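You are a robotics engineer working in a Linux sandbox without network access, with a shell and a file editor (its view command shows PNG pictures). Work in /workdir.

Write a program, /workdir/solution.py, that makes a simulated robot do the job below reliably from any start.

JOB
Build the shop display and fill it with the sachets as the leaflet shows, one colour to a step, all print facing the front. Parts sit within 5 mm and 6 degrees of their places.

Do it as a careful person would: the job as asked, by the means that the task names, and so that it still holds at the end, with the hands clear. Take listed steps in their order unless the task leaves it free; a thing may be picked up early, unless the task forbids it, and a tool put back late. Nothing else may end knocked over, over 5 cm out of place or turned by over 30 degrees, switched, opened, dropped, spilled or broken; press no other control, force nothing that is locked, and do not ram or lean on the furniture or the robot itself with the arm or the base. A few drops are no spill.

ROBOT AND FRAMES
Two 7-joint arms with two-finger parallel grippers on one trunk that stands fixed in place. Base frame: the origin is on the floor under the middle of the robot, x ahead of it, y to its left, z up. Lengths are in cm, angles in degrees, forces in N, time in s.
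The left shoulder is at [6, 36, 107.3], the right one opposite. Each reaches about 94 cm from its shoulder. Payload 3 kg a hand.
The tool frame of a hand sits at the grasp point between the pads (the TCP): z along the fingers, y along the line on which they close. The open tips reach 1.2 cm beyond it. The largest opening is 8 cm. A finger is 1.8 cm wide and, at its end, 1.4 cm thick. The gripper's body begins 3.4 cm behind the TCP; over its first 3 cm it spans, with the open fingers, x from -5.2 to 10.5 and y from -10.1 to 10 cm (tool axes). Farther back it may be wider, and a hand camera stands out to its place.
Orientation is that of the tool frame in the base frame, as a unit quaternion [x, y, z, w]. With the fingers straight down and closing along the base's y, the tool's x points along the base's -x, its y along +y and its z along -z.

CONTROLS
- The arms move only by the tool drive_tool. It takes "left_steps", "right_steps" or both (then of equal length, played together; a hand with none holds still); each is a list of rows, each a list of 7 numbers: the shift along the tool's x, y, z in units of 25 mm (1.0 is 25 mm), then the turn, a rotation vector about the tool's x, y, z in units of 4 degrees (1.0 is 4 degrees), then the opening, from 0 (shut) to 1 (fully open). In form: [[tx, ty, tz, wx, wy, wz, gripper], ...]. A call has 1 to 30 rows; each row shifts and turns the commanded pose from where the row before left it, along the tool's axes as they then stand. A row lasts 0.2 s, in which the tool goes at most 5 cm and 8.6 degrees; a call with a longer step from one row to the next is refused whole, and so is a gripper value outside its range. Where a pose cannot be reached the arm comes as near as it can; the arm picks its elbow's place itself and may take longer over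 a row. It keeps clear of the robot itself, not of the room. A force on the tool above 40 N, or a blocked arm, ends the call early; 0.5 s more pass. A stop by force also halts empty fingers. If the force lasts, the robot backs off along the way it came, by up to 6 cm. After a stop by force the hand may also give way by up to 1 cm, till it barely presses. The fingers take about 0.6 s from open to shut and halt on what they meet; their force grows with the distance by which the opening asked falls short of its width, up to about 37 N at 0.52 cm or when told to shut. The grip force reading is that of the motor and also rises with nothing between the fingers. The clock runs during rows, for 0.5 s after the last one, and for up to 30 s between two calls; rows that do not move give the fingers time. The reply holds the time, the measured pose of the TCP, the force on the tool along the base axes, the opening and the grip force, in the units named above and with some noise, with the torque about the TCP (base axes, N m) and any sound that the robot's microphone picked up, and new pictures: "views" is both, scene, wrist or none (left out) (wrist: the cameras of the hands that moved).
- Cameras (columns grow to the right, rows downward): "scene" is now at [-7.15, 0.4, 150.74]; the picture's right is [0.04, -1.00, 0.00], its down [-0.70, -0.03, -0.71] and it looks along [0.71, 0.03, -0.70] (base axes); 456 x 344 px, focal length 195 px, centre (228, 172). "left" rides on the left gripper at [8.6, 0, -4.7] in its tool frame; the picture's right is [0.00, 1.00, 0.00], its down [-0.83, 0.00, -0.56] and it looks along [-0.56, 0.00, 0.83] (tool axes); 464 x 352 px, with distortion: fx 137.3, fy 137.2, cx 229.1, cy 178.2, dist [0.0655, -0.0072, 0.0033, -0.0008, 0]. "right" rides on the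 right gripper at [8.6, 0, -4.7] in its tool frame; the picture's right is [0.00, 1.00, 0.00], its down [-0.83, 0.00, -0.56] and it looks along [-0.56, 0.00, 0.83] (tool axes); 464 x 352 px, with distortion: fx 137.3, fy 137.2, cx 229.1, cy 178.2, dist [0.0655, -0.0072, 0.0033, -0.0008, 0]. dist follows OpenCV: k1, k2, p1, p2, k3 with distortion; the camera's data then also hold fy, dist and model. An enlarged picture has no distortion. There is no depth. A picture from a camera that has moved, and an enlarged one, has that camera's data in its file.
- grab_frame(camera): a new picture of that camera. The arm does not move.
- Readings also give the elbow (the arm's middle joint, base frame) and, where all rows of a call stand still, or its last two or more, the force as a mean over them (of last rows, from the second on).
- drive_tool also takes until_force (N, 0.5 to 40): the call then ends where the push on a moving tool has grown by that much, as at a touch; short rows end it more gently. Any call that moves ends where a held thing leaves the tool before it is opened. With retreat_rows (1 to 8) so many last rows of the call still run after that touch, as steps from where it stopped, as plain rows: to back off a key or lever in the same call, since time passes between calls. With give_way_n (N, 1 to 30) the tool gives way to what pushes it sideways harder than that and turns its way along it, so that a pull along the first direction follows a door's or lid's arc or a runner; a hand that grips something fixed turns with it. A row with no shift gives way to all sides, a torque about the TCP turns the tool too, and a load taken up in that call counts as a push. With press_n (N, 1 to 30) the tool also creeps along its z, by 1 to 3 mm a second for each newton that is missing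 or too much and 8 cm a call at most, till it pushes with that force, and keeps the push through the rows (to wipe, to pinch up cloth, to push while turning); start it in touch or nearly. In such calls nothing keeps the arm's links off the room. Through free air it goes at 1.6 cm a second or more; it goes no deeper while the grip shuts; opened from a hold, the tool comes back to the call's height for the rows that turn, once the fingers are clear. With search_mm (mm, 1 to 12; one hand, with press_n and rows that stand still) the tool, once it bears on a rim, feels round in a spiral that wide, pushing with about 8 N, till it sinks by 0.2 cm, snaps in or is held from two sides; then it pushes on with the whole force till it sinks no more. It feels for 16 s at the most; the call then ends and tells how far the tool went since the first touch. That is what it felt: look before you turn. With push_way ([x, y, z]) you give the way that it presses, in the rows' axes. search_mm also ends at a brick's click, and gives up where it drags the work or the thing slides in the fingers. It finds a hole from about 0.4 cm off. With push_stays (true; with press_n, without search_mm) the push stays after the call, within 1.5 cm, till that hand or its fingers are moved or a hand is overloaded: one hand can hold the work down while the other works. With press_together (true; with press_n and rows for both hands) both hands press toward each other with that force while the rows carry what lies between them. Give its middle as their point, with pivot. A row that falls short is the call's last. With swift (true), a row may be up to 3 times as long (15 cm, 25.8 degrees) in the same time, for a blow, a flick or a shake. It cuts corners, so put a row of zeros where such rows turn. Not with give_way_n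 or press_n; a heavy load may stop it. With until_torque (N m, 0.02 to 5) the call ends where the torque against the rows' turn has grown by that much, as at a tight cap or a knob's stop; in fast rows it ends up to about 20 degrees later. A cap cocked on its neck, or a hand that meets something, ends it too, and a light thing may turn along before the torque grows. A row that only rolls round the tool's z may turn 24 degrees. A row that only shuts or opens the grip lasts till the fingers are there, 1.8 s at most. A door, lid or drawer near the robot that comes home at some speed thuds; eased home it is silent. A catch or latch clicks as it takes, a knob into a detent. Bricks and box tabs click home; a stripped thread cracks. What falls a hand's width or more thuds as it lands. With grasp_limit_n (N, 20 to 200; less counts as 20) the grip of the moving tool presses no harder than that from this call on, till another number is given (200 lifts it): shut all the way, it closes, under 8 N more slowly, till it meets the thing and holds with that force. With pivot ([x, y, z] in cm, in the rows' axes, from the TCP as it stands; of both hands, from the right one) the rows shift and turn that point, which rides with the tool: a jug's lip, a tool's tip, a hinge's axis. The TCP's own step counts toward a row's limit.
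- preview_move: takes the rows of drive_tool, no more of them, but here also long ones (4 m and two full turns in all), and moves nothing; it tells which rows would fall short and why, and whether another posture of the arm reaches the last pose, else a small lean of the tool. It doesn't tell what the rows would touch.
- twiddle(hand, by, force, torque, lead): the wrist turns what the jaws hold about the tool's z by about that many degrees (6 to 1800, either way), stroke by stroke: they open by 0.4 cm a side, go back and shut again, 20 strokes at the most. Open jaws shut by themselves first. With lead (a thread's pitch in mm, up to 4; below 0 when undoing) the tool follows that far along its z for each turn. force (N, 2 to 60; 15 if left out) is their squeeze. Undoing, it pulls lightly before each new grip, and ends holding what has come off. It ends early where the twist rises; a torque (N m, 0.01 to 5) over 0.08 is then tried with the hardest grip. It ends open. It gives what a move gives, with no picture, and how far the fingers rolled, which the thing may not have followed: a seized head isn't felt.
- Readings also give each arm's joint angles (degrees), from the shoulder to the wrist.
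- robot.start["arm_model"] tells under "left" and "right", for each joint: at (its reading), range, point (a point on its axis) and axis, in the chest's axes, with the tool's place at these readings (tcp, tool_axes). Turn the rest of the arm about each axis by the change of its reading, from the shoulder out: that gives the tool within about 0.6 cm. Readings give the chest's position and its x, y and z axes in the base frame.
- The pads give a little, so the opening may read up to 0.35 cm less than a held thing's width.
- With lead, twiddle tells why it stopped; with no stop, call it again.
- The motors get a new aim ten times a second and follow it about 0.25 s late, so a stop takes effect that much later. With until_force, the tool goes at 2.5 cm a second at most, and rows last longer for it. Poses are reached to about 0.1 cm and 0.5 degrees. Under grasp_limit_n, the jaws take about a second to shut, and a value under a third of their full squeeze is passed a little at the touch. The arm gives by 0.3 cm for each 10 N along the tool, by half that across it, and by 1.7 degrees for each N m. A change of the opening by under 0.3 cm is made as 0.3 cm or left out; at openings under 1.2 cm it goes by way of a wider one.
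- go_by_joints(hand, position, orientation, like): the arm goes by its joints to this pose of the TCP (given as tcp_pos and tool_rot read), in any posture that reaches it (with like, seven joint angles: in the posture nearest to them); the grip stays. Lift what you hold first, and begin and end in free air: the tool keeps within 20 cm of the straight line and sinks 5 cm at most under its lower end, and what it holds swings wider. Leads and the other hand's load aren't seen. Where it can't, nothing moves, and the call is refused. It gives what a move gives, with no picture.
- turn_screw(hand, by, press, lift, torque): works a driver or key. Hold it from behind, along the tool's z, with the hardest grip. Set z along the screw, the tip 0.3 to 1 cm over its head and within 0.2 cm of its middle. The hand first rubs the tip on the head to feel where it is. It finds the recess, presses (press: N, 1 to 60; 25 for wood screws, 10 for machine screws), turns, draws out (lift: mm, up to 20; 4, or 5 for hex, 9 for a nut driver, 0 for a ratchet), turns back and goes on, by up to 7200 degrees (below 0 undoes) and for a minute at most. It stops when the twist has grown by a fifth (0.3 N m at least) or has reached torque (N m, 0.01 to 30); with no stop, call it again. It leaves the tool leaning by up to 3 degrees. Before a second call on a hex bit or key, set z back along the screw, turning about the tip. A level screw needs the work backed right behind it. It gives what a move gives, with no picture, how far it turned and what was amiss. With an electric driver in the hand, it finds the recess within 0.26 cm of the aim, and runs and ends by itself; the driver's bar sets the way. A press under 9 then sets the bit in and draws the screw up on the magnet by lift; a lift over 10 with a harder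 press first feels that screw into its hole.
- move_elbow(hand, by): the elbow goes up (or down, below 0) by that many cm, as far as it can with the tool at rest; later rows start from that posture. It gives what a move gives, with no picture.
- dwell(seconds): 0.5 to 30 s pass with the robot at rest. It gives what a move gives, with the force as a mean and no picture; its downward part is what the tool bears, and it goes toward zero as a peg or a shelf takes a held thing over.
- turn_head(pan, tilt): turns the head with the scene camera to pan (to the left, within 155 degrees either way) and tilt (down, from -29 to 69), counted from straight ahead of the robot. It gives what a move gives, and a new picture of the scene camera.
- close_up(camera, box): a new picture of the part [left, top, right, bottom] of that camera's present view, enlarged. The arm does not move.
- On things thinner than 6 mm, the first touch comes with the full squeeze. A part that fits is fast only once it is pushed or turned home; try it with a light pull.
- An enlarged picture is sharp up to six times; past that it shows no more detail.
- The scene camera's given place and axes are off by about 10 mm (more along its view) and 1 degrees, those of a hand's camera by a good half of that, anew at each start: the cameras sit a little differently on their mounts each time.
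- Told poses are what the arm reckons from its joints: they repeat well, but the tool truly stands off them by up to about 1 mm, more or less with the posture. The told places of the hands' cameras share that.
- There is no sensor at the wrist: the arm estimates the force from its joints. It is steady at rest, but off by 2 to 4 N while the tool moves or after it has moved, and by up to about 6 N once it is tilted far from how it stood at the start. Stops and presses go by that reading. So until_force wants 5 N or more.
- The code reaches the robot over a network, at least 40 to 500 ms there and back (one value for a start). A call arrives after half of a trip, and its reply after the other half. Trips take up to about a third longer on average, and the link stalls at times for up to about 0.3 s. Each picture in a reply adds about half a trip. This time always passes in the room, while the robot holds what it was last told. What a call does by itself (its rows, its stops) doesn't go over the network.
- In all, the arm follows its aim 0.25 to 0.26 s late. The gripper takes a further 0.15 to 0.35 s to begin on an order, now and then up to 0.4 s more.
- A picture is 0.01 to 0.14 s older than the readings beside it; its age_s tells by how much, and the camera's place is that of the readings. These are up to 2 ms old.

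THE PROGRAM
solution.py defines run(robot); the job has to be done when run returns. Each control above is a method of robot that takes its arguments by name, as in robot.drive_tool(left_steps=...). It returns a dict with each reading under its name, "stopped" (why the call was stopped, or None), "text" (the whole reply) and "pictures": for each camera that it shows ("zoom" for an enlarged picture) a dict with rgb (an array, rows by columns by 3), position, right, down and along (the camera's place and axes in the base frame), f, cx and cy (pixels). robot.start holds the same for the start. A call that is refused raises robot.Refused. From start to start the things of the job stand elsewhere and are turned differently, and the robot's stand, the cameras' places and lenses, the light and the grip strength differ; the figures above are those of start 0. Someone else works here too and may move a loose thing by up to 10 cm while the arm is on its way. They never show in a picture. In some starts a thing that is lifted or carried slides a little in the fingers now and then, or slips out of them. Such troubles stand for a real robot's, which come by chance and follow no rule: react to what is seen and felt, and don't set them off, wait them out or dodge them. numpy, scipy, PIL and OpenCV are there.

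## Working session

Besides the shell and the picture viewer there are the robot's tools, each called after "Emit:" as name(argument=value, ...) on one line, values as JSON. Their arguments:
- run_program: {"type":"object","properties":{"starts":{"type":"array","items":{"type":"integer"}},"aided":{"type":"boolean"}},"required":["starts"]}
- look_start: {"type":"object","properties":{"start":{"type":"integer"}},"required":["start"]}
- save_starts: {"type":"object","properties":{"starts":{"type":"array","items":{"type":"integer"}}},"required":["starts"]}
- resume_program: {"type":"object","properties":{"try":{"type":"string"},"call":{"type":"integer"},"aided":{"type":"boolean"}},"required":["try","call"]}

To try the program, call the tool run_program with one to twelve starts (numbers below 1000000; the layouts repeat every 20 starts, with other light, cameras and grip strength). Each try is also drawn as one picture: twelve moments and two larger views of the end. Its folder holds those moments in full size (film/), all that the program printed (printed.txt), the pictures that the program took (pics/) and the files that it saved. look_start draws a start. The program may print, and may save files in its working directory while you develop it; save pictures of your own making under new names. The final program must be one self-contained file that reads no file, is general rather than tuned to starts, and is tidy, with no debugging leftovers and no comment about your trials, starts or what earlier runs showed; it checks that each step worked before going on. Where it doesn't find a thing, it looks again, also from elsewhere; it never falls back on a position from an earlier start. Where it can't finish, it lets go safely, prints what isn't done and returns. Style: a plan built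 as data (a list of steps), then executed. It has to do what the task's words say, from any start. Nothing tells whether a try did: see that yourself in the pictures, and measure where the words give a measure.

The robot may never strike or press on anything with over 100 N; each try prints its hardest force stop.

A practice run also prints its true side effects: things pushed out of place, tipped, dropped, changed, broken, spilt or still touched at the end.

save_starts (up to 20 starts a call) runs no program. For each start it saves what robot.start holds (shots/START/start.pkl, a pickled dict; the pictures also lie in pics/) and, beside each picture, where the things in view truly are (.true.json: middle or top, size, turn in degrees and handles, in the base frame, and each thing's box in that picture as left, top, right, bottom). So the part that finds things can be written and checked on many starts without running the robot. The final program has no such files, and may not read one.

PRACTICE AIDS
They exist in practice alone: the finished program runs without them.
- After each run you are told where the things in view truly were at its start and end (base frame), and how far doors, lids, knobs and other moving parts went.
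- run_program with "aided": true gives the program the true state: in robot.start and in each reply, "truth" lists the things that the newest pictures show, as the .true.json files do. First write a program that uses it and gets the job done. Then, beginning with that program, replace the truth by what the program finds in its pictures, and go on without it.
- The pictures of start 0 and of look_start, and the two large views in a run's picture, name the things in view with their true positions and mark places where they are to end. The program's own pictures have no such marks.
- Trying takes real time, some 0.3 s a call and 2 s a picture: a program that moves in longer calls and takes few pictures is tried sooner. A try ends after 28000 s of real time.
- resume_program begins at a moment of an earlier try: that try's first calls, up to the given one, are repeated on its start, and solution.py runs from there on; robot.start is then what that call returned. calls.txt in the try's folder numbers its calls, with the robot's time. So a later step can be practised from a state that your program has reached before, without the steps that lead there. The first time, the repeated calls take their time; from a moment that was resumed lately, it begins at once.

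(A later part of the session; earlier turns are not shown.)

```bash
cd /workdir && cat src/d_job.py
```

```text
# ---------------------------------------------------------------------------- the job

FLAT = np.array([1, 1, 0, 0, 0, 2.5])  # the play of a thing that slides on the table
SEATED = {  # the play of a part in its slot
    "side": (0.06, 0.02, 0.02, 1.5, 0.05, 0.1), "rail": (0.04, 0.1, 0.03, 0.1, 0.8, 0.15),
    "sachet": (0.03, 0.08, 0.02, 0.1, 2.5, 0.2), "header": (0.03, 0.15, 0.02, 0.05, 1.5, 0.1),
    "tag": (0.04, 0.07, 0.02, 0.1, 2.0, 0.2),
}
DEPTH = {"side": 1.4, "rail": 1.8, "sachet": 2.2, "header": 3.4, "tag": 1.4}  # of its slot in the display
THICKNESS = {"side": 0.6, "rail": 2.2, "sachet": 0.4, "header": 0.4, "tag": 7.0}
STEP_COLOURS = ("green", "red", "yellow", "blue", "orange")


def outline(*things):
    return np.concatenate([carry(t.pose, list(itertools.product(*zip(t.low, t.high)))) for t in things])


def leaning(angle, height=1.0):
    """A plate leaning toward the front in its slot."""
    return shift(z=height) @ turn(y=-angle) @ shift(z=-height)


class Job:
    def __init__(self, robot):
        self.robot = robot
        self.left, self.right = Arm(robot, "left"), Arm(robot, "right")
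        self.cameras = Cameras(robot, {"left": self.left, "right": self.right})
        self.base, self.rack, self.tray, self.header = (Thing(kind) for kind in ("base", "rack", "tray", "header"))
        self.sides = [Thing("side") for _ in RACK_SIDES]
        self.rails = [Thing("rail") for _ in STEPS]
        self.sachets = [Thing("sachet", colour="kraft") for _ in RACK]
        self.tags = [Thing("tag", colour=colour) for colour in ("white", "black")]
        self.parts = self.sides + self.rails + self.sachets + [self.header] + self.tags
        self.scene = [self.base, self.rack, self.tray] + self.parts
        places = zip(self.sides + self.sachets + [self.header], RACK_SIDES + RACK + [RACK_HEADER])
        self.seats = {part: (self.rack, shift(x, y, FLOOR)) for part, (x, y) in places}
        self.seats.update({tag: (self.tray, shift(x, y, FLOOR)) for tag, (x, y) in zip(self.tags, TRAY_TAGS)})
        self.built = {}
        djob(self)  #D

    def other(self, arm):
        return self.right if arm is self.left else self.left

    def group(self, carrier):
        """A carrier with the parts that sit in it."""
        return [carrier] + [part for part, (where, _) in self.seats.items() if where is carrier]

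    # ------------------------------------------------------------------------ moving about

    def path_room(self, arm, poses, opening=None, ignore=()):
        """The least clearance of the hand and its load over some tool poses."""
        others = [t for t in self.scene if t is not arm.held and t not in ignore]
        others.append(hand_at(self.other(arm).pose, self.other(arm).width))
        hand = hand_at(arm.pose, arm.width if opening is None else opening)
        least = np.inf
        for pose in poses:
            hand.pose = pose
            least = min(least, room(hand, others))
            if arm.held:
                arm.held.pose = pose @ arm.in_hand
                least = min(least, room(arm.held, others))
        arm.stands_at(arm.pose)
        return least

    def travel(self, arm, target):
        """Goes up as far as the things in between need, across, and down to the target."""
        start = arm.aim
        for height in np.arange(max(start[2, 3], target[2, 3]), 122, 1.5):
            over = [shift(z=height - pose[2, 3]) @ pose for pose in (start, target)]
            if self.path_room(arm, over[:1] + arm.between(*over, 2.0, 10.0)) > 1.5:
                break
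        arm.glide(*over, target, step=2.5 if arm.held else 3.5)

    def park(self, arm):
        self.travel(arm, shift(52, 62 * arm.side, 104) @ DOWN)
        arm.unwind()

    def view_pose(self, arm, target, yaw, slant, distance, lean=0.0):
        """The tool pose whose camera sees a point from a distance, slanting from straight above."""
        eye = carry(shift(*target) @ turn(z=yaw) @ turn(y=-slant), (0, 0, distance))
        tool = turn(z=yaw) @ turn(y=-lean) @ DOWN
        return shift(*eye - (tool @ arm.camera)[:3, 3]) @ tool

    def watch(self, arm):
        """Sets a free hand's camera beside the display, to watch what the other hand brings."""
        for yaw in range(50, 62, 2):
            target = self.view_pose(arm, carry(self.base.pose, (0, 0, 9)), -yaw * arm.side, 60, 38, 72 - yaw)
            if arm.stretch(target) > 25:
                break
        if gap(arm.pose, target)[0] > 1.5:
            arm.opening = OPEN
            self.travel(arm, target)

    # ------------------------------------------------------------------------ finding things

    def overview(self):
        return self.cameras.shoot("scene", [(x, y, TABLE) for x in (42, 100) for y in (-58, 62)])

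    def find_carrier(self, carrier, shot, area=((45, 95), (-50, 55))):
        """Finds the base, the rack or the tray, with what it carries, in a wide picture."""
        parts = self.group(carrier)[1:]
        for part in parts:
            part.pose = None
        boxes = boxes_of(carrier.kind, None)
        if carrier is self.rack:
            boxes = boxes[:1] + [(limits + self.seats[part][1][:3, 3], colour) for part in parts
                                 if part.kind == "header" for limits, colour in boxes_of(part.kind, part.colour)]
        lies = [shift(z=TABLE) @ turn(z=yaw) for yaw in range(-16, 17, 4)]
        whole = Thing(carrier.kind, boxes=boxes)
        x, y, _ = sweep(shot, whole, [], lies, area, 1.0)[0][:3, 3]
        carrier.pose = sweep(shot, whole, [], lies, (around(x, 3), around(y, 3)), 0.5)[0]
        for part in parts:
            part.pose = carrier.pose @ self.seats[part][1]
        self.refit([shot], carrier, 1.0)

    def refit(self, shots, carrier, reach=0.0):
        """Fits a carrier and its parts anew. Returns how well the pictures bear that out."""
        group = self.group(carrier)
        if reach:
            seek(shots, Play(group, 0.6 * reach * FLAT), self.scene, 2 * reach)
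        plays = [Play(group, 0.4 * FLAT)] + [Play([part], SEATED[part.kind]) for part in group[1:]]
        fit(shots, group, plays, self.scene, (0.35, 0.15, 0.08))
        return support(shots, carrier, self.scene)

    def survey(self):
        for arm in (self.left, self.right):
            self.park(arm)
        self.cameras.turn_head(0, 45)
        wide, shots, carriers = self.overview(), [], (self.base, self.rack, self.tray)
        for carrier in carriers:
            self.find_carrier(carrier, wide)
            shots.append(self.cameras.shoot("scene", outline(*self.group(carrier)), 3))
            self.refit(shots[-1:], carrier, 1.0)
        plays = [Play(self.group(carrier), 4 * FLAT) for carrier in carriers]
        plays.append(MountPlay(self.cameras.mounts, "scene", (1.2, 1.2, 2.5, 1.2, 1.2, 1.2)))
        fit(shots, [*carriers, self.header, *self.sides], plays, self.scene, (0.8, 0.4, 0.2, 0.1))
        dlog("survey", ps(self.cameras.mounts["scene"]), [(ps(c.pose), round(support(shots, c, self.scene), 2)) for c in carriers])  #D
        dsnap("survey")  #D

    def calibrate(self, arm):
        """Looks at the base from several sides, to learn how the hand's camera sits on its mount."""
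        shots, plays = [], []
        mount = MountPlay(self.cameras.mounts, arm.name, [0.6] * 3 + [0.7] * 3)
        first = arm is self.left
        for yaw, slant, distance, lean in ((-20, 35, 34, 10), (40, 30, 32, 0), (100, 30, 32, 0), (52, 55, 42, 25)):
            centre = carry(self.base.pose, (-2, 0, 2))
            target = self.view_pose(arm, centre, -yaw * arm.side, slant, distance, lean)
            while arm.stretch(target) > 68:
                target = shift(-1, 0.3 * arm.side) @ target
            self.travel(arm, target)
            shots.append(self.cameras.shoot(arm.name, outline(self.base), 1.0 if shots else 3.0))
            shots[-1].subject = self.base
            plays.append(ShotPlay(shots[-1:], [0.06] * 3 + [0.08] * 3))
            if len(shots) == 1 and first:
                seek(shots, Play([self.base], (1.5, 1.5, 0.3, 0, 0, 2)), self.scene, 4)
                self.base.pose[2, 3] = TABLE
            fit(shots, [self.base], [Play([self.base], FLAT), mount], self.scene, (0.8, 0.4, 0.2, 0.08))
        close = self.cameras.shoot(arm.name, outline(fingertips(arm.pose, OPEN)), 0.7)
        close.subject, close.robot_parts = fingertips(arm.pose, OPEN), []
        dlog("precalib", ps(self.cameras.mounts[arm.name]), ps(self.base.pose))  #D
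        fit(shots + [close], [self.base, close.subject], [Play([self.base], FLAT), mount] + plays, self.scene, (0.3, 0.15, 0.08, 0.05))
        dlog("calib", arm.name, ps(self.cameras.mounts[arm.name]), ps(self.base.pose), [round(support([s], self.base, self.scene), 2) for s in shots], support([close], close.subject, []), dtruth(self.base))  #D
        dsnap("calib")  #D
        if support(shots, self.base, self.scene) < 0.6:
            raise Trouble(f"the {arm.name} camera does not show the base where it was expected")

    def calibrate_head(self):
        """Sets the head camera's mount by the base, and moves what it has found along with it."""
        self.park(self.left)
        shot = self.cameras.shoot("scene", outline(self.base), 5)
        known = self.base.pose
        seek([shot], Play([self.base], 1.5 * FLAT), self.scene, 4)
        fit([shot], [self.base], [Play([self.base], FLAT)], self.scene)
        correction = known @ inverse(self.base.pose)
        self.cameras.mounts["scene"] = inverse(shot.told) @ correction @ shot.pose
        for thing in self.scene:
            if thing.pose is not None:
                thing.pose = correction @ thing.pose

    def band_colour(self, shots, sachet):
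        """The colour of a sachet's band against that of its paper."""
        values = []
        for shot in shots:
            points = carry(sachet.pose, [(-0.06, y, z) for y in np.linspace(-3.8, 3.8, 15) for z in (8.2, 8.5, 9.0, 9.9)])
            pixels = shot.project(points)[0]
            things = [sachet] + [t for t in self.scene if t is not sachet and t.pose is not None] + shot.robot_parts
            free = shot.shows(pixels) & (cast(shot.pose[:3, 3], shot.rays(pixels), things)[1] == 0)
            values += list(shot.read(pixels[None])[0][free])
        if len(values) < 10:
            raise Trouble("a sachet's colour band is hidden")
        return np.median(values, axis=0)

    def read_rack(self):
        arm, shots = self.right, []
        for y, slant in ((4, 42), (-12, 32)):
            self.travel(arm, self.view_pose(arm, carry(self.rack.pose, (0, y, 10)), yaw_of(self.rack.pose), slant, 30, 5))
            shots.append(self.cameras.shoot(arm.name, outline(*self.group(self.rack)), 1.5))
        rating = self.refit(shots, self.rack, 1.5)
        seen = np.array([self.band_colour(shots, sachet) for sachet in self.sachets])
        wanted = features([COLOURS[name] for name in STEP_COLOURS * 2])
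        costs = np.linalg.norm((seen - seen.mean(0))[:, None] - (wanted - wanted.mean(0)), axis=2)
        for sachet, number in zip(self.sachets, linear_sum_assignment(costs ** 2)[1]):
            sachet.dress(STEP_COLOURS[number % 5])
        rating = self.refit(shots, self.rack)
        dlog("rack", ps(self.rack.pose), rating, [s.colour for s in self.sachets], costs.min(1).max(), [round(support(shots, p, self.scene), 2) for p in self.group(self.rack)])  #D
        dsnap("rack")  #D

    def read_tray(self):
        arm, shots = self.left, []
        for y in (9, -7):
            target = self.view_pose(arm, carry(self.tray.pose, (0, y, 2)), yaw_of(self.tray.pose), 25, 34)
            while arm.stretch(target) > 68:
                target = shift(-1) @ target
            self.travel(arm, target)
            shots.append(self.cameras.shoot(arm.name, carry(self.tray.pose, [(x, y, 1) for x in (-22, 16) for y in (-16, 20)])))
        rating = self.refit(shots, self.tray, 1.5)
        x, y, _ = self.tray.pose[:3, 3]
        lies = [shift(z=TABLE + FLOOR) @ turn(z=yaw_of(self.tray.pose) + 90 + yaw) for yaw in range(-21, 22, 3)]
        for rail, pose in zip(self.rails, sweep(shots[0], self.rails[0], self.scene, lies, (around(x + 2, 6), around(y, 14)), 0.4, 5)):
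            rail.pose = pose
        for rail in self.rails:
            seek(shots, Play([rail], (0.2, 0.5, 0, 0, 0, 1.5)), self.scene, 1.2)
        fit(shots, self.rails, [Play([rail], 0.4 * FLAT) for rail in self.rails], self.scene)
        dlog("tray", ps(self.tray.pose), rating, [(ps(p.pose), round(support(shots, p, self.scene), 2)) for p in self.rails + self.tags])  #D
        dsnap("tray")  #D

    # ------------------------------------------------------------------------ sliding the carriers

    def locate(self, arm, carrier):
        """Makes sure of where a carrier stands; if it is not there, searches the table for it."""
        for attempt in range(4):
            target = self.view_pose(arm, carrier.centre, yaw_of(carrier.pose) - 15 * attempt * arm.side, 35, 36, 10)
            while arm.stretch(target) > 68 or self.path_room(arm, [target]) < 1.5:
                target = shift(-1, 0, 0.3) @ target
            self.travel(arm, target)
            rating = self.refit([self.cameras.shoot(arm.name, outline(carrier), 3)], carrier, 1.5)
            dlog("locate", carrier, ps(carrier.pose), rating, dtruth(carrier))  #D
            dsnap("locate")  #D
            if rating > 0.6:
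                return
            for each in (arm, self.other(arm)):
                self.park(each)
            self.find_carrier(carrier, self.overview())
        raise Trouble(f"the {carrier} is not to be found")

    def slide(self, arm, carrier, place):
        """Slides the base (by fingertips set in its front slots) or the rack (by an empty holder)."""
        for _ in range(4):
            way = place - carrier.pose[:3, 3]
            if np.linalg.norm(way) < 1.5:
                return
            if carrier is self.base:
                arm.opening = OPEN
                touch = carrier.pose @ shift(TAG_X, 0, 1.6) @ turn(y=-28) @ shift(0.9, 0, TIP) @ DOWN
                self.travel(arm, shift(-1, 0, 3) @ touch)
                arm.move(shift(z=1) @ touch, shift(z=-0.4) @ touch, step=0.3, until_force=8)
                arm.move(*[arm.aim] * 6, shift(*way) @ arm.aim, step=0.7, press_n=10, push_way=(-arm.aim[2, :3]).tolist())
                arm.aim = arm.pose
                arm.glide(shift(-1, 0, 3) @ arm.pose)
            else:
                arm.opening = 7.0
                touch = carrier.pose @ shift(-5.4, -4.5, 2.9) @ turn(z=90) @ DOWN
                self.travel(arm, shift(z=2) @ touch)
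                arm.move(touch, step=0.5, until_force=8)
                arm.set_opening(0.0)
                arm.move(shift(*way) @ arm.aim, step=0.7)
                arm.set_opening(7.0)
                arm.glide(shift(z=3) @ arm.aim)
            for thing in self.group(carrier):
                thing.pose = shift(*way) @ thing.pose
            self.locate(arm, carrier)
        raise Trouble(f"the {carrier} does not slide")

    def draw_base_near(self):
        """Slides the base toward the robot till both hands reach its back with the fingers straight down."""
        start, best = self.base.pose, None
        for angle in range(-16, 17, 2):
            way, clearances = np.zeros(3), []
            while (self.right.stretch(self.base.pose @ shift(HEADER_X, 0, 31) @ DOWN) > 68
                   or self.base.pose[0, 3] > min(self.rails, key=lambda r: r.pose[1, 3]).pose[0, 3] - 11.5):
                way += carry(turn(z=angle), (-1, 0, 0))
                self.base.pose = shift(*way) @ start
                clearances.append(min(1.5, *(clearance(self.base, t) for t in [self.rack, self.tray] + self.rails)))
            self.base.pose = start
            rating = np.mean(clearances + [0]) + min(clearances + [9]) - 0.003 * abs(angle)
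            if best is None or rating > best[0]:
                best = rating, way
        self.slide(self.left, self.base, start[:3, 3] + best[1])

    # ------------------------------------------------------------------------ picking

    def look_at_part(self, arm, part):
        shot = self.cameras.shoot(arm.name, outline(part), 3.0)
        if part in self.seats:
            self.refit([shot], self.seats[part][0], 0.6)
        else:
            fit([shot], [part], [Play([part], 0.4 * FLAT)], self.scene, (0.35, 0.15, 0.08))
        rating = support([shot], part, self.scene)
        dlog("look", part, rating, dtruth(part))  #D
        dsnap("look")  #D
        return rating

    def grip_poses(self, arm, part):
        """Where the open fingers come down, where they shut, the way out, and their opening."""
        up = part.pose[:3, 2]
        if part.kind == "side":
            grip = part.pose @ shift(3.1, 0, 8.6) @ turn(y=-12) @ DOWN
            return grip, grip, 2.2 * up, 2.2
        if part.kind == "tag":
            grip = part.pose @ shift(0, 0, 3.3) @ turn(y=-30) @ DOWN
            return grip, grip, 2.0 * up, OPEN
        if part.kind == "header":
            grip = part.pose @ shift(0, 0, 16.8) @ turn(z=90) @ DOWN
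            return grip, grip, 2.8 * up, 3.0
        if part.kind == "rail":
            if part.pose[0, 1] > 0:
                part.pose = part.pose @ turn(z=180)
            for offset in sorted(np.arange(-6, 6.1, 0.5), key=abs):
                grip = part.pose @ shift(0, offset, 2.7) @ turn(z=-90) @ DOWN
                if arm.stretch(grip) < 70.5 and min(clearance(hand_at(grip, 3.6), side) for side in self.sides) > 0.8:
                    break
            return grip, grip, 1.0 * up, 3.6
        seat = self.rack.pose @ self.seats[part][1]
        entries = []
        for lean, (ahead, opening) in itertools.product((2, 7, 11, 13, 15, 17, 19, 22), ((0, 1.9), (0.35, 1.9), (0.6, 2.3), (1.2, 3.6))):
            top = carry(part.pose, (-ahead, 0, 9.8))
            entry = shift(*top - seat[:3, 3]) @ seat @ turn(y=-lean) @ turn(z=90) @ DOWN
            free = self.path_room(arm, [shift(z=z) @ entry for z in (0, 1, 4)], opening)
            entries.append((min(free, 0.45) - 0.002 * lean - 0.02 * ahead, len(entries), entry, opening))
        free, _, entry, opening = max(entries)
        dlog("entry pose", free, _)  #D
        for lean in range(2, 20):
            sachet = seat @ leaning(min(lean, 8))
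            grip = sachet @ shift(z=9.8) @ turn(y=min(lean, 8) - lean) @ turn(z=90) @ DOWN
            if clearance(hand_at(grip, 0.4), self.header) > 0.1:
                break
        return entry, grip, 2.8 * sachet[:3, 2], opening

    def pick(self, arm, part):
        entry, grip, out, arm.opening = self.grip_poses(arm, part)
        self.travel(arm, shift(z=5) @ entry)
        self.look_at_part(arm, part)
        entry, grip, out, arm.opening = self.grip_poses(arm, part)
        arm.glide(shift(z=4) @ entry)
        if not arm.move(entry, grip, step=0.5, angle=3, until_force=9):
            raise Trouble(f"the fingers met something over the {part}")
        arm.set_opening(0.0)
        if abs(arm.width - THICKNESS[part.kind] + 0.1) > 0.25:
            raise Trouble(f"the fingers did not close on the {part}")
        if part.kind == "sachet":
            part.pose = shift(*part.pose[:3, 1] * carry(inverse(part.pose), arm.pose[:3, 3])[1] * -1) @ arm.pose @ inverse(shift(z=9.8) @ turn(z=90) @ DOWN)
        self.seats.pop(part, None)
        in_hand = inverse(arm.pose) @ part.pose
        arm.held, arm.in_hand = part, self.squared(part, in_hand)
        arm.move(shift(*out) @ arm.aim, step=0.5)

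    @staticmethod
    def squared(part, in_hand):
        """A part's pose in the hand once the pads have squared and centred it."""
        axis = np.abs(in_hand[1, :3]).argmax()
        normal = in_hand[:3, axis] * np.sign(in_hand[1, axis])
        in_hand = turn(*np.degrees(np.cross(normal, (0, 1, 0)))) @ in_hand
        return shift(y=-carry(in_hand, part.middle)[1]) @ in_hand

    # ------------------------------------------------------------------------ inserting

    def goal(self, place):
        """The pose that a part is to have, going by where the parts that carry it stand."""
        kind, *where = place
        if kind == "side":
            return self.base.pose @ shift(SIDE_X, where[0] * SIDE_Y, FLOOR)
        if kind == "tag":
            return self.base.pose @ shift(TAG_X, where[0] * TAG_Y, FLOOR)
        if kind == "sachet":
            rail = inverse(self.base.pose) @ self.built["rail", where[0]].pose
            x, y, _ = carry(rail, (0, 0, 2.8))
            return self.base.pose @ shift(x, y + where[1] * POCKET_Y, 2 * FLOOR + STEPS[where[0]][1])
        x, z = STEPS[where[0]] if kind == "rail" else (HEADER_X, HEADER_Z)
        mouths = [carry(inverse(self.base.pose) @ self.built["side", s].pose, (x - SIDE_X, 0, z + DEPTH[kind])) for s in (1, -1)]
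        x, y, _ = np.mean(mouths, axis=0)
        dlog("mouths", mouths)  #D
        return self.base.pose @ shift(x, y if kind == "rail" else 0, FLOOR + z)

    def look_at_display(self, arm, focus):
        """Fits the display, and the held part if there is one, to pictures from all three cameras."""
        group = self.group(self.base)
        shots = [self.cameras.shoot(self.other(arm).name, np.r_[focus, outline(self.base)], 1.0)]
        if arm.held:
            shots += [self.cameras.shoot(arm.name, focus, 3.0), self.cameras.shoot("scene", np.r_[focus, outline(self.base)], 1.0)]
        plays = [Play(group, 0.3 * FLAT)] + [Play([part], SEATED[part.kind]) for part in group[1:]]
        plays += [ShotPlay([shot], [size] * 3 + [0.1] * 3) for shot, size in zip(shots, (0.12, 0.03, 0.3))]
        if arm.held:
            group = group + [arm.held]
            plays.append(Play([arm.held], (0.3, 0, 0.3, 0, 3, 0), arm.pose))
        fit(shots, group, plays, self.scene, (0.35, 0.15, 0.08))
        if arm.held:
            dlog("inhand", ps(inverse(arm.pose) @ arm.held.pose @ inverse(arm.in_hand)), [round(support([s], arm.held, self.scene), 2) for s in shots], dtruth(arm.held), dtruth(self.base))  #D
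            arm.in_hand = inverse(arm.pose) @ arm.held.pose
        dsnap("display")  #D
        return shots

    @staticmethod
    def way_in(kind):
        """Poses of a part, from its goal, that lead into the slot. Plates go in with one corner first."""
        depth = DEPTH[kind]
        if kind == "header":
            return [shift(z=depth + 0.3), shift(z=depth - 0.6)]
        half = {"side": 9.0, "rail": 9.4, "sachet": 4.1, "tag": 3.5}[kind]
        frame = turn(z=90) if kind == "side" else np.eye(4)
        tilt = np.degrees(0.7 / (2 * half))

        def corner_at(y, z, angle):
            return frame @ shift(0, y - half, depth + z) @ turn(x=angle) @ shift(0, half) @ inverse(frame)

        return [corner_at(0.25, 0.3, tilt), corner_at(0.25, -0.4, tilt), corner_at(-0.1, -0.4, tilt),
                corner_at(-0.12, -0.45, 0), corner_at(0, -0.7, 0)]

    def insert(self, arm, place):
        part = arm.held
        hover = shift(z=DEPTH[part.kind] + 1.0)
        self.travel(arm, self.goal(place) @ hover @ inverse(arm.in_hand))
        for attempt in range(5):
            self.look_at_display(arm, np.r_[outline(part), carry(self.goal(place), [(0, 0, 0)])])
            goal, to_tool = self.goal(place), inverse(arm.in_hand)
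            way = [goal @ pose @ to_tool for pose in self.way_in(part.kind)]
            arm.move(way[0], way[0], step=0.3, angle=2)
            foot = carry(arm.in_hand, (0, 0, 0))
            error = shift(*np.clip(carry(way[0], foot) - carry(arm.pose, foot), -0.2, 0.2) * 0.7)
            free = arm.move(*(error @ pose for pose in way[1:]), step=0.15, angle=1.2, until_force=9)
            depth = -carry(inverse(goal), part.pose[:3, 3])[2] + DEPTH[part.kind]
            dlog("entry", part, depth, error[:3, 3], arm.force)  #D
            if free or depth > 0.5:
                arm.move(error @ goal @ shift(z=0.05) @ to_tool, step=0.3, until_force=10)
                dlog("seat", ps(inverse(goal) @ part.pose), arm.force)  #D
                if carry(inverse(goal), part.pose[:3, 3])[2] < 0.4:
                    break
            arm.move(shift(z=(goal @ hover)[2, 3] - part.pose[2, 3]) @ arm.aim, step=0.5)
            arm.glide(goal @ hover @ to_tool)
        else:
            raise Trouble(f"the {part} does not go into its slot")
        arm.held = None
        arm.set_opening(min(THICKNESS[part.kind] + 1.0, OPEN))
        part.pose = goal
        self.built[place] = part
        self.seats[part] = self.base, inverse(self.base.pose) @ goal
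        arm.move(shift(z=3) @ arm.aim, step=1.0)
        arm.opening = max(arm.opening, 3.0)
        arm.glide(shift(z=4) @ arm.aim)
        shots = self.look_at_display(arm, outline(part))
        dlog("placed", place, [round(support([s], part, self.scene), 2) for s in shots], ps(inverse(self.base.pose) @ part.pose), dtruth(part), dtruth(self.base))  #D

    def install(self, place, colour=None):
        kind = place[0]
        arm = self.left if kind in ("rail", "tag") else self.right
        stock = [p for p in self.parts if p.kind == kind and p.colour == colour and p not in self.built.values()]
        part = min(stock, key=lambda p: abs(p.pose[1, 3] - self.base.pose[1, 3]))
        if kind == "header":
            reach = arm.stretch(shift(z=10) @ self.grip_poses(arm, part)[0])
            self.slide(arm, self.rack, self.rack.pose[:3, 3] + (min(68 - reach, 0), 0, 0))
        self.watch(self.other(arm))
        was = part.centre
        try:
            self.pick(arm, part)
            self.insert(arm, place)
        except Slipped:
            arm.held, part.pose = None, None
            dlog("SLIP", part, was, arm.pose[:3, 3])
            self.park(self.other(arm))
            self.ring(arm, was)
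            if kind in ("side", "rail"):
                raise
            self.built[place] = part

    def ring(self, arm, centre):
        arm.opening, shots = OPEN, []
        centre = np.array([centre[0], centre[1], TABLE + 4])
        for x, y in ((-20, -9), (-10, -14), (-3, -5), (-3, 5), (-10, 14), (-20, 9), (-12, 0)):
            tool = turn(y=-8) @ DOWN
            target = shift(*centre + (x, y, 30) - (tool @ arm.camera)[:3, 3]) @ tool
            while arm.stretch(target) > 69:
                target = shift(-1) @ target
            self.travel(arm, target)
            shots.append(self.cameras.shoot(arm.name, [centre], 17))
        dsnap("ring")


def run(robot):
    job = Job(robot)
    job.survey()
    job.calibrate(job.left)
    job.calibrate_head()
    job.read_tray()
    job.park(job.left)
    job.calibrate(job.right)
    job.read_rack()
    homes = job.base.pose[:3, 3], job.rack.pose[:3, 3]
    job.draw_base_near()
    for side in (1, -1):
        job.install(("side", side))
    for step in range(5):
        job.install(("rail", step))
    for step, colour in enumerate(STEP_COLOURS):
        for side in (1, -1):
            job.install(("sachet", step, side), colour)
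    job.install(("header",))
    job.slide(job.right, job.rack, homes[1])
    job.park(job.right)
    job.slide(job.left, job.base, homes[0])
    job.install(("tag", 1), "black")
    job.install(("tag", -1), "white")
    job.park(job.left)
    job.park(job.right)
```

```bash
cd /workdir && cat src/bb_find.py tfind.py src/z_debug.py src/dev.py src/old/x1.py; cat lg.sh show.py ends.py; ls runs
```

```text
def edge_cloud(shots, centre, radius=24.0):
    """Points in space where several pictures agree on an edge."""
    images = [cv2.GaussianBlur(shot.image, (0, 0), 0.8) for shot in shots]
    lines = [cv2.Canny(np.clip(image * (70, 30, 30) + (-150, 110, 110), 0, 255).astype(np.uint8), 16, 36, L2gradient=True)
             for image in images]
    nearness = [np.exp(-0.5 * cv2.distanceTransform(255 - line, cv2.DIST_L2, 3) ** 2) for line in lines]
    heights, cloud = np.arange(TABLE - 0.3, TABLE + 24, 0.12), []
    for shot, image, line in zip(shots, images, lines):
        pixels = np.argwhere(line)[::2, ::-1].astype(float)
        eye, rays = shot.pose[:3, 3], shot.rays(pixels)
        free = cast(eye, rays, shot.robot_parts)[1] < 0
        pixels, rays = pixels[free], rays[free]
        points = (eye + rays[:, None] * ((heights - eye[2]) / rays[:, 2:])[..., None]).astype(np.float32)
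        bright = shot.read(pixels[:, None], cv2.dilate(image, np.ones((5, 5))))
        votes = []
        for other, other_image, near in zip(shots, images, nearness):
            if other is not shot:
                there = other.project(points)[0]
                unlike = ((other.read(there, cv2.dilate(other_image, np.ones((5, 5)))) - bright) ** 2).sum(2)
                votes.append(other.read(there, near) * other.shows(there) / (1 + unlike / 0.25))
        rating = np.sort(votes, axis=0)[-4:].mean(0)
        best = rating.argmax(1)
        second = np.where(np.abs(heights - heights[best, None]) > 0.8, rating, 0).max(1)
        sure = (rating.max(1) > 0.55) & (rating.max(1) > second + 0.08)
        cloud.append(points[np.arange(len(best)), best][sure])
    cloud = np.concatenate(cloud)
    cloud = cloud[np.linalg.norm((cloud - centre)[:, :2], axis=1) < radius]
    cloud = cloud[KDTree(cloud).query(cloud, [5])[0][:, 0] < 0.35]
    return cloud[np.unique(np.round(cloud / 0.3), axis=0, return_index=True)[1]]


def unexplained(cloud, scene):
    """The points that lie neither on a known part nor on an edge of a known carrier."""
    for thing in scene:
        if thing.pose is not None and len(cloud):
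            beyond = np.abs(carry(inverse(thing.pose), cloud)[:, None] - thing.boxes.mean(1)) - np.ptp(thing.boxes, axis=1) / 2
            on_it = (beyond < 0.4).all(2)
            if thing.kind in CARRIERS:
                on_it &= (beyond > -0.4).sum(2) > 1
            cloud = cloud[~on_it.any(1)]
    return cloud


def poses_in_cloud(cloud, thing, count=14):
    """Likely poses of a thing among points: one of its long edges along a line of them, a face toward more."""
    cell, random, tree = 0.15, np.random.default_rng(0), KDTree(cloud)
    grid = np.stack(np.meshgrid(*(np.arange(a - 1, b + 1, cell) for a, b in zip(thing.low, thing.high)), indexing="ij"), -1)
    credit = np.zeros(grid.shape[:3], np.float32)
    for limits in thing.boxes:
        beyond = np.sort(np.abs(grid - limits.mean(0)) - np.ptp(limits, axis=0) / 2)
        credit = np.maximum(credit, np.exp(-(np.maximum(beyond, 0) ** 2).sum(3) / 0.1)
                            * (0.3 + 0.7 * np.exp(-np.minimum(beyond[..., 1], 0) ** 2 / 0.1)))
    placings = []
    for rotation in Rotation.create_group("O").as_rotvec(degrees=True):
        corners = carry(turn(*rotation), thing.corners)
        low, high = corners.min(0), corners.max(0)
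        if high[0] - low[0] > 4 and high[1] - low[1] > 2:
            placings += [shift(-x, -low[1], -high[2]) @ turn(*rotation) for x in np.arange(low[0], high[0], 0.45)]
    to_cells = (np.diag([1 / cell] * 3 + [1]) @ shift(*1 + cell / 2 - thing.low) @ inverse(placings))[:, :3].astype(np.float32)
    rated = []
    for first, second in cloud[random.integers(len(cloud), size=(2500, 2))]:
        near = cloud[tree.query_ball_point(first, 1.3)]
        if len(near) < 6 or np.linalg.norm(second - first) > 2 * thing.radius:
            continue
        for reach in (1.3, 3.0, 8.0):
            origin = near.mean(0)
            along = np.linalg.eigh(np.cov(near.T))[1][:, 2]
            on_line = (np.linalg.norm(np.cross(cloud - origin, along), axis=1) < 0.3) & (np.abs((cloud - origin) @ along) < 2.5 * reach)
            near = cloud[on_line] if on_line.sum() > 5 else near
        up = np.cross(along, second - origin)
        if np.linalg.norm(up) < 1 or len(near) < 8:
            continue
        frame = shift(*origin)
        frame[:3, :3] = np.c_[along, np.cross(unit(up), along), unit(up)] * ((1, 1, 1) if up[2] > 0 else (-1, 1, -1))
        local = carry(inverse(frame), cloud)
        local = local[(local[:, 1] > -0.6) & (np.abs(local[:, 2] + 1.2) < 1.8) & (np.abs(local[:, :2]) < 2 * thing.radius).all(1)]
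        cells = (to_cells[:, :, :3] @ local.T.astype(np.float32) + to_cells[:, :, 3:]).astype(int)
        rating = credit.ravel()[np.ravel_multi_index(tuple(cells.transpose(1, 0, 2)), credit.shape, mode="clip")].sum(1)
        rated.append((rating.max(), frame @ placings[rating.argmax()]))
    poses = []
    for _, pose in sorted(rated, key=lambda each: -each[0]):
        corners = carry(pose, list(itertools.product(*zip(thing.low, thing.high))))
        if carry(pose, thing.corners)[:, 2].min() > TABLE - 1.2 and all(other.query(corners)[0].max() > 1.2 for _, other in poses):
            poses.append((pose, KDTree(corners)))
        if len(poses) == count:
            break
    return [pose for pose, _ in poses]
exec(open('/workdir/src/dev.py').read())
import os,multiprocessing as mp
cv2.setNumThreads(1)
def one(r):
    D=load(r); known={}; out=[]
    for k,sn in enumerate(D['snaps']):
        if sn['tag']!='ring': continue
        shots,scene=snap(D,k); shots=shots[-7:]
        n=sn.get('part') or [i for i,t in enumerate(scene) if t.pose is None][0]
        for i,p in known.items(): scene[i].pose=p
        part=scene[n]; c=sn.get('centre',np.array([68,28,74.])); t0=time.time()
        full=edge_cloud(shots,c); cloud=unexplained(full,scene); t1=time.time()
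        cands=poses_in_cloud(cloud,part) if len(cloud)>10 else []; t2=time.time(); res=[]
        for j,p in enumerate(cands):
            part.pose=p; fit(shots[::2],[part],[Play([part],(1,1,1,6,6,6),p@shift(*part.middle))],scene,(.5,.25,.1))
            se,ex=tally(shots,part,scene); res.append((se.sum()-0.8*(ex-se).sum(),j,support(shots,part,scene),room(part,scene),part.pose))
        res.sort(key=lambda x:-x[0]); part.pose=known[n]=res[0][-1] if res else None
        tr=[t for t in sn['truth'] if part.kind in t['name']]
        d=min([np.linalg.norm(part.centre-t['centre']) for t in tr]+[99]) if res else 99
        im=draw(shots[6],[part],scene,1)
        for q in shots[6].project(cloud)[0].astype(int): cv2.circle(im,tuple(q),1,(255,80,0),-1)
        cv2.putText(im,f'{r[9:]}:{k} {part}',(5,20),0,.7,(0,0,255),2)
        out.append((f"{r[9:]}:{k} {part} n={len(cloud)} d={d:.1f} "+' '.join(f'({a:.0f} #{j} {s:.2f} {m:.1f})' for a,j,s,m,_ in res[:2])+f' t {t1-t0:.0f} {t2-t1:.0f} {time.time()-t2:.0f}',cv2.resize(im,None,fx=.7,fy=.7,interpolation=cv2.INTER_AREA)))
    return out
o=sum(mp.Pool(6).map(one,sys.argv[1:]),[])
print('\n'.join(t for t,_ in o)); sheet([i for _,i in o],6)


import sys as _sys, pickle as _pk, time as _tm, traceback as _tb
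np.set_printoptions(precision=2, suppress=True, linewidth=250, legacy='1.25')
_D = dict(log=None, t=0, shots=[], new=[], snaps=[], truth={}, job=None, n=0)
def ps(T): return np.r_[T[:3, 3], turn_of(T)]
def dlog(*a):
    if _D['log'] is None: _D['log'] = open('log.txt', 'w')
    print(f"[{_D['t']:.0f} c{_D['n']} s{len(_D['snaps'])}]", *[round(x, 2) if isinstance(x, float) else x for x in a], file=_D['log'], flush=True)
def dmove(arm, aim, reply, options):
    extra = {k: v for k, v in reply.items() if not k.startswith(('left_', 'right_', 'chest', 'head', 'stopped')) and 'joints allow' not in k and k not in ('t', 'text', 'pictures', 'truth', 'stopped')}
    dlog('  mv', arm.name[0], aim[:3, 3], 'err', arm.pose[:3, 3] - aim[:3, 3], round(gap(aim, arm.pose)[1], 1), 'F', arm.force, 'w', arm.width, 'q', arm.joints.astype(int), *(['STOP', reply['stopped'].split(';')[0][11:150].replace('the force on the tool changed by as much as was asked', 'touch')] if reply['stopped'] else []), *(['EXTRA', extra] if extra else []))
def djob(job): _D['job'] = job
def dshot(shot, reply):
    shot.number = len(_D['shots']); _D['new'].append(shot)
    _D['shots'].append(dict(camera=shot.camera, pic={k: v for k, v in reply['pictures']['zoom'].items() if k != 'rgb'}, robot=[(p.pose, p.boxes) for p in shot.robot_parts],
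                            jpg=cv2.imencode('.jpg', shot.rgb, [cv2.IMWRITE_JPEG_QUALITY, 96, cv2.IMWRITE_JPEG_SAMPLING_FACTOR, cv2.IMWRITE_JPEG_SAMPLING_FACTOR_444])[1]))
    if 'truth' in reply:
        if _D.get('tt') != _D['t']: _D['truth'] = {}
        _D['tt'] = _D['t']
        _D['truth'].update({tuple(t['centre']): t for t in reply['truth']})
def dtruth(part):
    l = [t for t in _D['truth'].values() if part.kind in t['name']]
    if not l or part.pose is None: return ''
    t = min(l, key=lambda t: np.linalg.norm(part.centre - t['centre']))
    return f"<{part.kind} est-true {part.centre - t['centre']} yaw {t['yaw']} tilt {t['tilt']}>"
def dsnap(tag):
    j = _D['job']; ix = {t: i for i, t in enumerate(j.scene)}
    _D['snaps'].append(dict(tag=tag, t=_D['t'], call=_D['n'], shots=[(s.number, s.slack) for s in _D['new']], mounts=dict(j.cameras.mounts), truth=list(_D['truth'].values()),
        things=[(t.kind, t.colour, None if t.pose is None else t.pose.copy()) for t in j.scene], seats={ix[p]: (ix[c], T) for p, (c, T) in j.seats.items()}, built={k: ix[p] for k, p in j.built.items()},
        arms={a.name: (a.pose, a.width, ix.get(a.held), a.in_hand, a.opening) for a in (j.left, j.right)}))
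    _D['new'] = []
class _Robot:
    def __init__(s, r): s._r = r; s.start = r.start; s.Refused = r.Refused
    def __getattr__(s, n):
        def f(**k):
            _D['n'] += 1
            r = getattr(s._r, n)(**k)
            _D['t'] = r.get('t', _D['t']); return r
        return f
_run = run
def run(robot):
    t0 = _tm.time()
    try: _run(_Robot(robot))
    except BaseException:
        dlog('CRASH', ' < '.join(f'{f.name}:{f.lineno}' for f in _tb.extract_tb(_sys.exc_info()[2])[::-1]), repr(_sys.exc_info()[1])); print(_tb.format_exc()[-90:])
    finally:
        dlog('END real', _tm.time() - t0, 'cpu', _tm.process_time())
        try:
            j = _D['job']; j.cameras.shoot('scene', np.r_[outline(j.base), carry(j.base.pose, [(9, 0, 28)])], 2); j.overview(); dsnap('end')
        except BaseException: pass
        _pk.dump(dict(shots=_D['shots'], snaps=_D['snaps'], start=_D.get('start') or robot.start), open('dbg.pkl', 'wb'))
import pickle,time,sys
import glob
for _f in sorted(glob.glob('/workdir/src/[a-y]_*.py')): exec(compile(open(_f).read(),_f,'exec'))
np.set_printoptions(precision=2,suppress=True,linewidth=160)
def draw(shot,things,scene,k=2):
    im=cv2.resize(shot.rgb[...,::-1].copy(),None,fx=k,fy=k,interpolation=cv2.INTER_CUBIC)
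    for e in scanned_edges([shot],[t for t in things if t.pose is not None],scene,.3):
        w=.8+.07*e.scale; o,s=e.nearest(np.zeros(len(e)),w)
        for p,a,oo,ss,ww in zip(e.pixels,e.along,o,s,w):
            c=(0,255,0) if abs(oo)<1.3*ww and ss>.3 else (255,0,255)
            q=(p+.5)*k-.5
            cv2.line(im,tuple(((q-a*2.5)*16).astype(int)),tuple(((q+a*2.5)*16).astype(int)),c,1,cv2.LINE_AA,4)
    return im
def sheet(ims,cols,name='/workdir/pics/m.png'):
    h=max(i.shape[0] for i in ims);w=max(i.shape[1] for i in ims)
    M=np.zeros((h*((len(ims)+cols-1)//cols),w*cols,3),'u1')
    for n,i in enumerate(ims): M[n//cols*h:n//cols*h+i.shape[0],n%cols*w:n%cols*w+i.shape[1]]=i
    cv2.imwrite(name,M)
def ps(T): return np.r_[T[:3,3],turn_of(T)]
def faces(shots,thing,scene,extra=()):
    """least-squares offset of each box face"""
    rows={};A=[];b=[];W=[]
    for th in (thing,*extra):
      for e in scanned_edges(shots,[th],scene,.6):
        o,s=e.nearest(np.zeros(len(e)),.2*e.scale); J=e.slope(th.pose)[:,:3]; L=carry(inverse(th.pose),e.points)
        for i in range(len(e)):
            if s[i]<.4: continue
            A.append({rows.setdefault((k,round(L[i,k],2)),len(rows)):J[i,k]/e.scale[i] for k in range(3) if k!=e.axes[i]}); b.append(o[i]/e.scale[i]); W.append(e.weight[i])
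    M=np.zeros((len(A),len(rows)))
    for i,a in enumerate(A):
        for j,v in a.items(): M[i,j]=v
    b=np.array(b);x=np.zeros(len(rows))
    for c in (.3,.2,.1,.07,.05,.05):
        w=np.array(W)/(1+((b-M@x)/c)**2); x=np.linalg.solve(M.T@(w[:,None]*M)+.5*np.eye(len(x)),M.T@(w*b))
    n=(w[:,None]*M**2).sum(0)
    print(thing,' '.join(f"{'xyz'[k]}{v:g}:{x[j]:+.2f}" for (k,v),j in sorted(rows.items()) if n[j]>1.5))
def fingers(tool,w):
    return [Thing('robot',tool,boxes=[box(1.3,(s*(w/2-.3),s*(w/2+1.7)),(-1.5,1.5),'robot') for s in (1,-1)]+[box(1.4,(s*(w/2),s*(w/2+3)),(-4,-1),'robot') for s in (1,-1)]+[box(3.2,10.2,(-12,-3.3),'robot')])]
def load(run):
    run=run if '/' in run else glob.glob(f'/workdir/runs/{run}')[0]
    return pickle.load(open(run+'/dbg.pkl','rb'))
def snap(D,k):
    s=D['snaps'][k]; mounts=dict(s['mounts']); shots=[]
    scene=[Thing(kind,pose,col) for kind,col,pose in s['things']]
    for n,slack in s['shots']:
        d=D['shots'][n]; sh=Shot(dict(d['pic'],rgb=cv2.imdecode(d['jpg'],1)),d['camera'],mounts,[Thing('robot',p,boxes=[(b,'robot') for b in bs]) for p,bs in d['robot']]); sh.slack=slack; shots.append(sh)
    return shots,scene
def run(robot):
    job = Job(robot)
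    job.survey()
    job.calibrate(job.left)
    job.calibrate_head()
    job.read_tray()
    job.park(job.left)
    job.calibrate(job.right)
    job.read_rack()
    job.draw_base_near()
    job.park(job.left)
    rng = np.random.default_rng(int(robot.start['left_tcp_pos'][0] * 100))
    order = [job.sides[0], job.sachets[2], job.sachets[4], job.sachets[0], job.sachets[5], job.sachets[3], job.sachets[1], job.header, job.rails[0], job.tags[int(rng.integers(2))]]
    for part in order:
        arm = job.left if part.kind in ('rail', 'tag') else job.right
        if part.kind == 'rail': job.park(job.right)
        try:
            if part.kind == 'header' and arm.stretch(job.grip_poses(arm, part)[0]) > 70: continue
            job.pick(arm, part)
            end = job.base.pose @ shift(rng.uniform(-6, 6), rng.uniform(-5, 5), {'sachet': 13, 'tag': 4}.get(part.kind, 13)) @ inverse(arm.in_hand)
            top = shift(z=end[2, 3] - arm.aim[2, 3]) @ arm.aim
            path = arm.path([top, end], 2.5)
            k = int(rng.integers(1, min(len(path), 26)))
            rows = arm.rows(path[:k] + [path[k - 1]])
            for r in rows[-2:]: r[-1] = min(1, (THICKNESS[part.kind] + 0.8) / 8)
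            r = robot.drive_tool(**{arm.name + '_steps': rows}); arm.read(r); arm.aim = arm.pose
            dlog('DROP', part, k, len(path), r['stopped'], arm.width)
        except Trouble as e:
            dlog('DROP trouble', e)
            if not arm.held:
                arm.aim = arm.pose; arm.set_opening(max(arm.opening, arm.width + 1, 2) if arm.width < 7 else 8); arm.move(shift(z=10) @ arm.aim); continue
        c = part.centre
        arm.held, part.pose = None, None
        arm.glide(shift(z=max(0, 100 - arm.aim[2, 3])) @ arm.aim)
        job.ring(arm, c)
        _D['snaps'][-1].update(part=job.scene.index(part), centre=c)
#!/bin/bash
# lg.sh RUN [n] : last n lines before the crash/end, compacted
grep -E '^\[' runs/$1/log.txt | sed -E 's/ +/ /g; s/\[ /[/g; s/ \]/]/g; s/array//g; s/(^|[^0-9])0\./\1./g; s/ est-true//g; s/\(?(left|right) hand\)?: //' | tail -${2:-14} | cut -c1-${3:-220}
"""show.py RUN cols scale snap... : overlays (prefix r = raw; N:i = only shot i) -> pics/m.png"""
exec(open('/workdir/src/dev.py').read())
D=load(sys.argv[1]); ims=[]; k=float(sys.argv[3])
for a in sys.argv[4:]:
    raw=a[0]=='r'; a=a.lstrip('r').split(':'); shots,scene=snap(D,int(a[0]))
    for s in (shots if len(a)==1 else [shots[int(a[1])]]): ims.append(draw(s,[] if raw else scene,scene,k))
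sheet(ims,int(sys.argv[2]))
exec(open('/workdir/src/dev.py').read())
ims=[]
for r in sys.argv[3:]:
    r,*k=r.split(':'); D=load(r); shots,scene=snap(D,int(k[0]) if k else -1); ims.append(draw(shots[int(k[1]) if k else -1],scene if len(k)>2 else [],scene,float(sys.argv[2])))
sheet(ims,int(sys.argv[1]))
002_start1
003_start0
004_start0
004_start1
004_start2
004_start3
004_start4
004_start5
004_start6
004_start7
004_start8
004_start9
005_start10
005_start11
005_start13
005_start17
005_start18
006_start0
007_start0
008_start0
009_start1
010_start1
011_start1
012_start1
012_start3
012_start4
012_start9
013_start1
013_start12
013_start14
013_start15
013_start4
013_start9
014_start1
014_start14
014_start15
014_start19
014_start4
014_start9
015_start15
015_start18
015_start4
016_start12
016_start14
016_start3
016_start4
016_start9
```

View /workdir/start0/pics/000_scene.png

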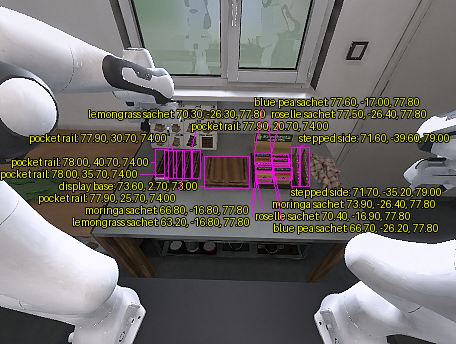

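```bash
cd /workdir && mv src/bb_find.py src/b_where.py && sed -i 's/mp.Pool(6)/mp.Pool(2)/' tfind.py && export OMP_NUM_THREADS=1 && time python3 tfind.py 016_start{3,9,12,14,4} 014_start9 2>&1 | tail -50
```

```text
3:7 side n=899 d=11.4 (-95 #2 0.18 -1.3) (-120 #4 0.22 -0.6) t 5 1 8
3:12 blue sachet n=2063 d=0.2 (176 #0 0.90 0.0) (56 #8 0.87 -1.2) t 4 2 1
3:14 orange sachet n=1340 d=4.9 (127 #3 0.91 0.3) (70 #2 0.89 -1.2) t 4 1 1
3:16 header n=1086 d=99.0 (152 #9 0.74 -1.0) (151 #1 0.74 -1.0) t 4 4 1
9:7 side n=1166 d=3.2 (-102 #5 0.28 -0.1) (-135 #3 0.21 -0.3) t 5 1 7
9:9 green sachet n=1063 d=0.2 (288 #0 0.97 0.1) (284 #13 0.97 0.1) t 4 1 1
9:11 red sachet n=1595 d=0.1 (53 #7 0.71 -1.0) (46 #9 0.67 -1.1) t 4 1 1
9:13 yellow sachet n=1277 d=0.3 (220 #0 0.95 0.0) (219 #10 0.95 0.1) t 4 1 1
9:18 header n=986 d=99.0 (61 #9 0.46 -0.5) (60 #12 0.50 -0.5) t 4 3 1
12:7 side n=1888 d=0.1 (565 #2 0.78 0.1) (558 #1 0.78 0.1) t 5 3 6
12:9 green sachet n=978 d=0.2 (76 #6 0.84 -1.1) (73 #0 0.79 -1.0) t 5 1 1
12:11 red sachet n=1548 d=0.3 (93 #10 0.91 -1.1) (93 #2 0.92 -1.1) t 5 1 1
12:13 yellow sachet n=1070 d=0.1 (226 #6 0.95 0.0) (224 #10 0.94 -0.0) t 4 1 1
12:15 yellow sachet n=1803 d=0.4 (66 #4 0.82 -1.2) (-0 #7 0.46 -1.3) t 6 1 1
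12:17 blue sachet n=1358 d=0.2 (63 #9 0.72 0.1) (62 #0 0.71 0.2) t 4 1 1
12:19 orange sachet n=1423 d=3.5 (48 #0 0.68 -0.0) (43 #6 0.65 -0.0) t 4 1 1
12:21 header n=1838 d=99.0 (338 #2 0.75 -0.1) (334 #7 0.80 -0.1) t 4 9 1
14:7 side n=625 d=0.1 (407 #0 0.80 -0.0) (-118 #10 0.25 -2.3) t 5 1 6
14:10 yellow sachet n=1980 d=0.1 (56 #3 0.75 -1.0) (56 #1 0.75 -1.2) t 5 1 1
14:12 blue sachet n=1502 d=0.4 (109 #0 0.75 -0.4) (5 #6 0.48 1.4) t 4 1 1
14:15 header n=1481 d=99.0 (83 #1 0.60 -0.0) (81 #0 0.58 -0.0) t 3 5 1
4:7 side n=1560 d=0.1 (689 #0 0.93 0.1) (-19 #1 0.36 0.0) t 5 3 8
4:9 green sachet n=2576 d=0.3 (77 #0 0.97 -1.1) (74 #1 0.97 -1.1) t 5 2 1
4:12 yellow sachet n=1421 d=0.1 (158 #3 0.92 -0.1) (156 #0 0.91 -0.1) t 4 1 1
4:14 yellow sachet n=1676 d=0.2 (85 #0 0.83 0.2) (14 #6 0.65 -0.8) t 4 1 1
4:16 blue sachet n=1391 d=0.3 (61 #1 0.76 -0.6) (49 #5 0.79 -0.6) t 4 1 1
4:18 orange sachet n=1467 d=3.2 (83 #6 0.71 -1.3) (51 #9 0.97 -0.5) t 4 1 1
4:20 header n=2111 d=99.0 (270 #0 0.84 -0.2) (270 #2 0.84 -0.2) t 5 5 1
9:19 rail n=2056 d=0.2 (339 #7 0.91 -0.2) (337 #5 0.90 -0.2) t 3 5 1
real	2m13.140s
user	3m58.500s
sys	0m3.713s
```

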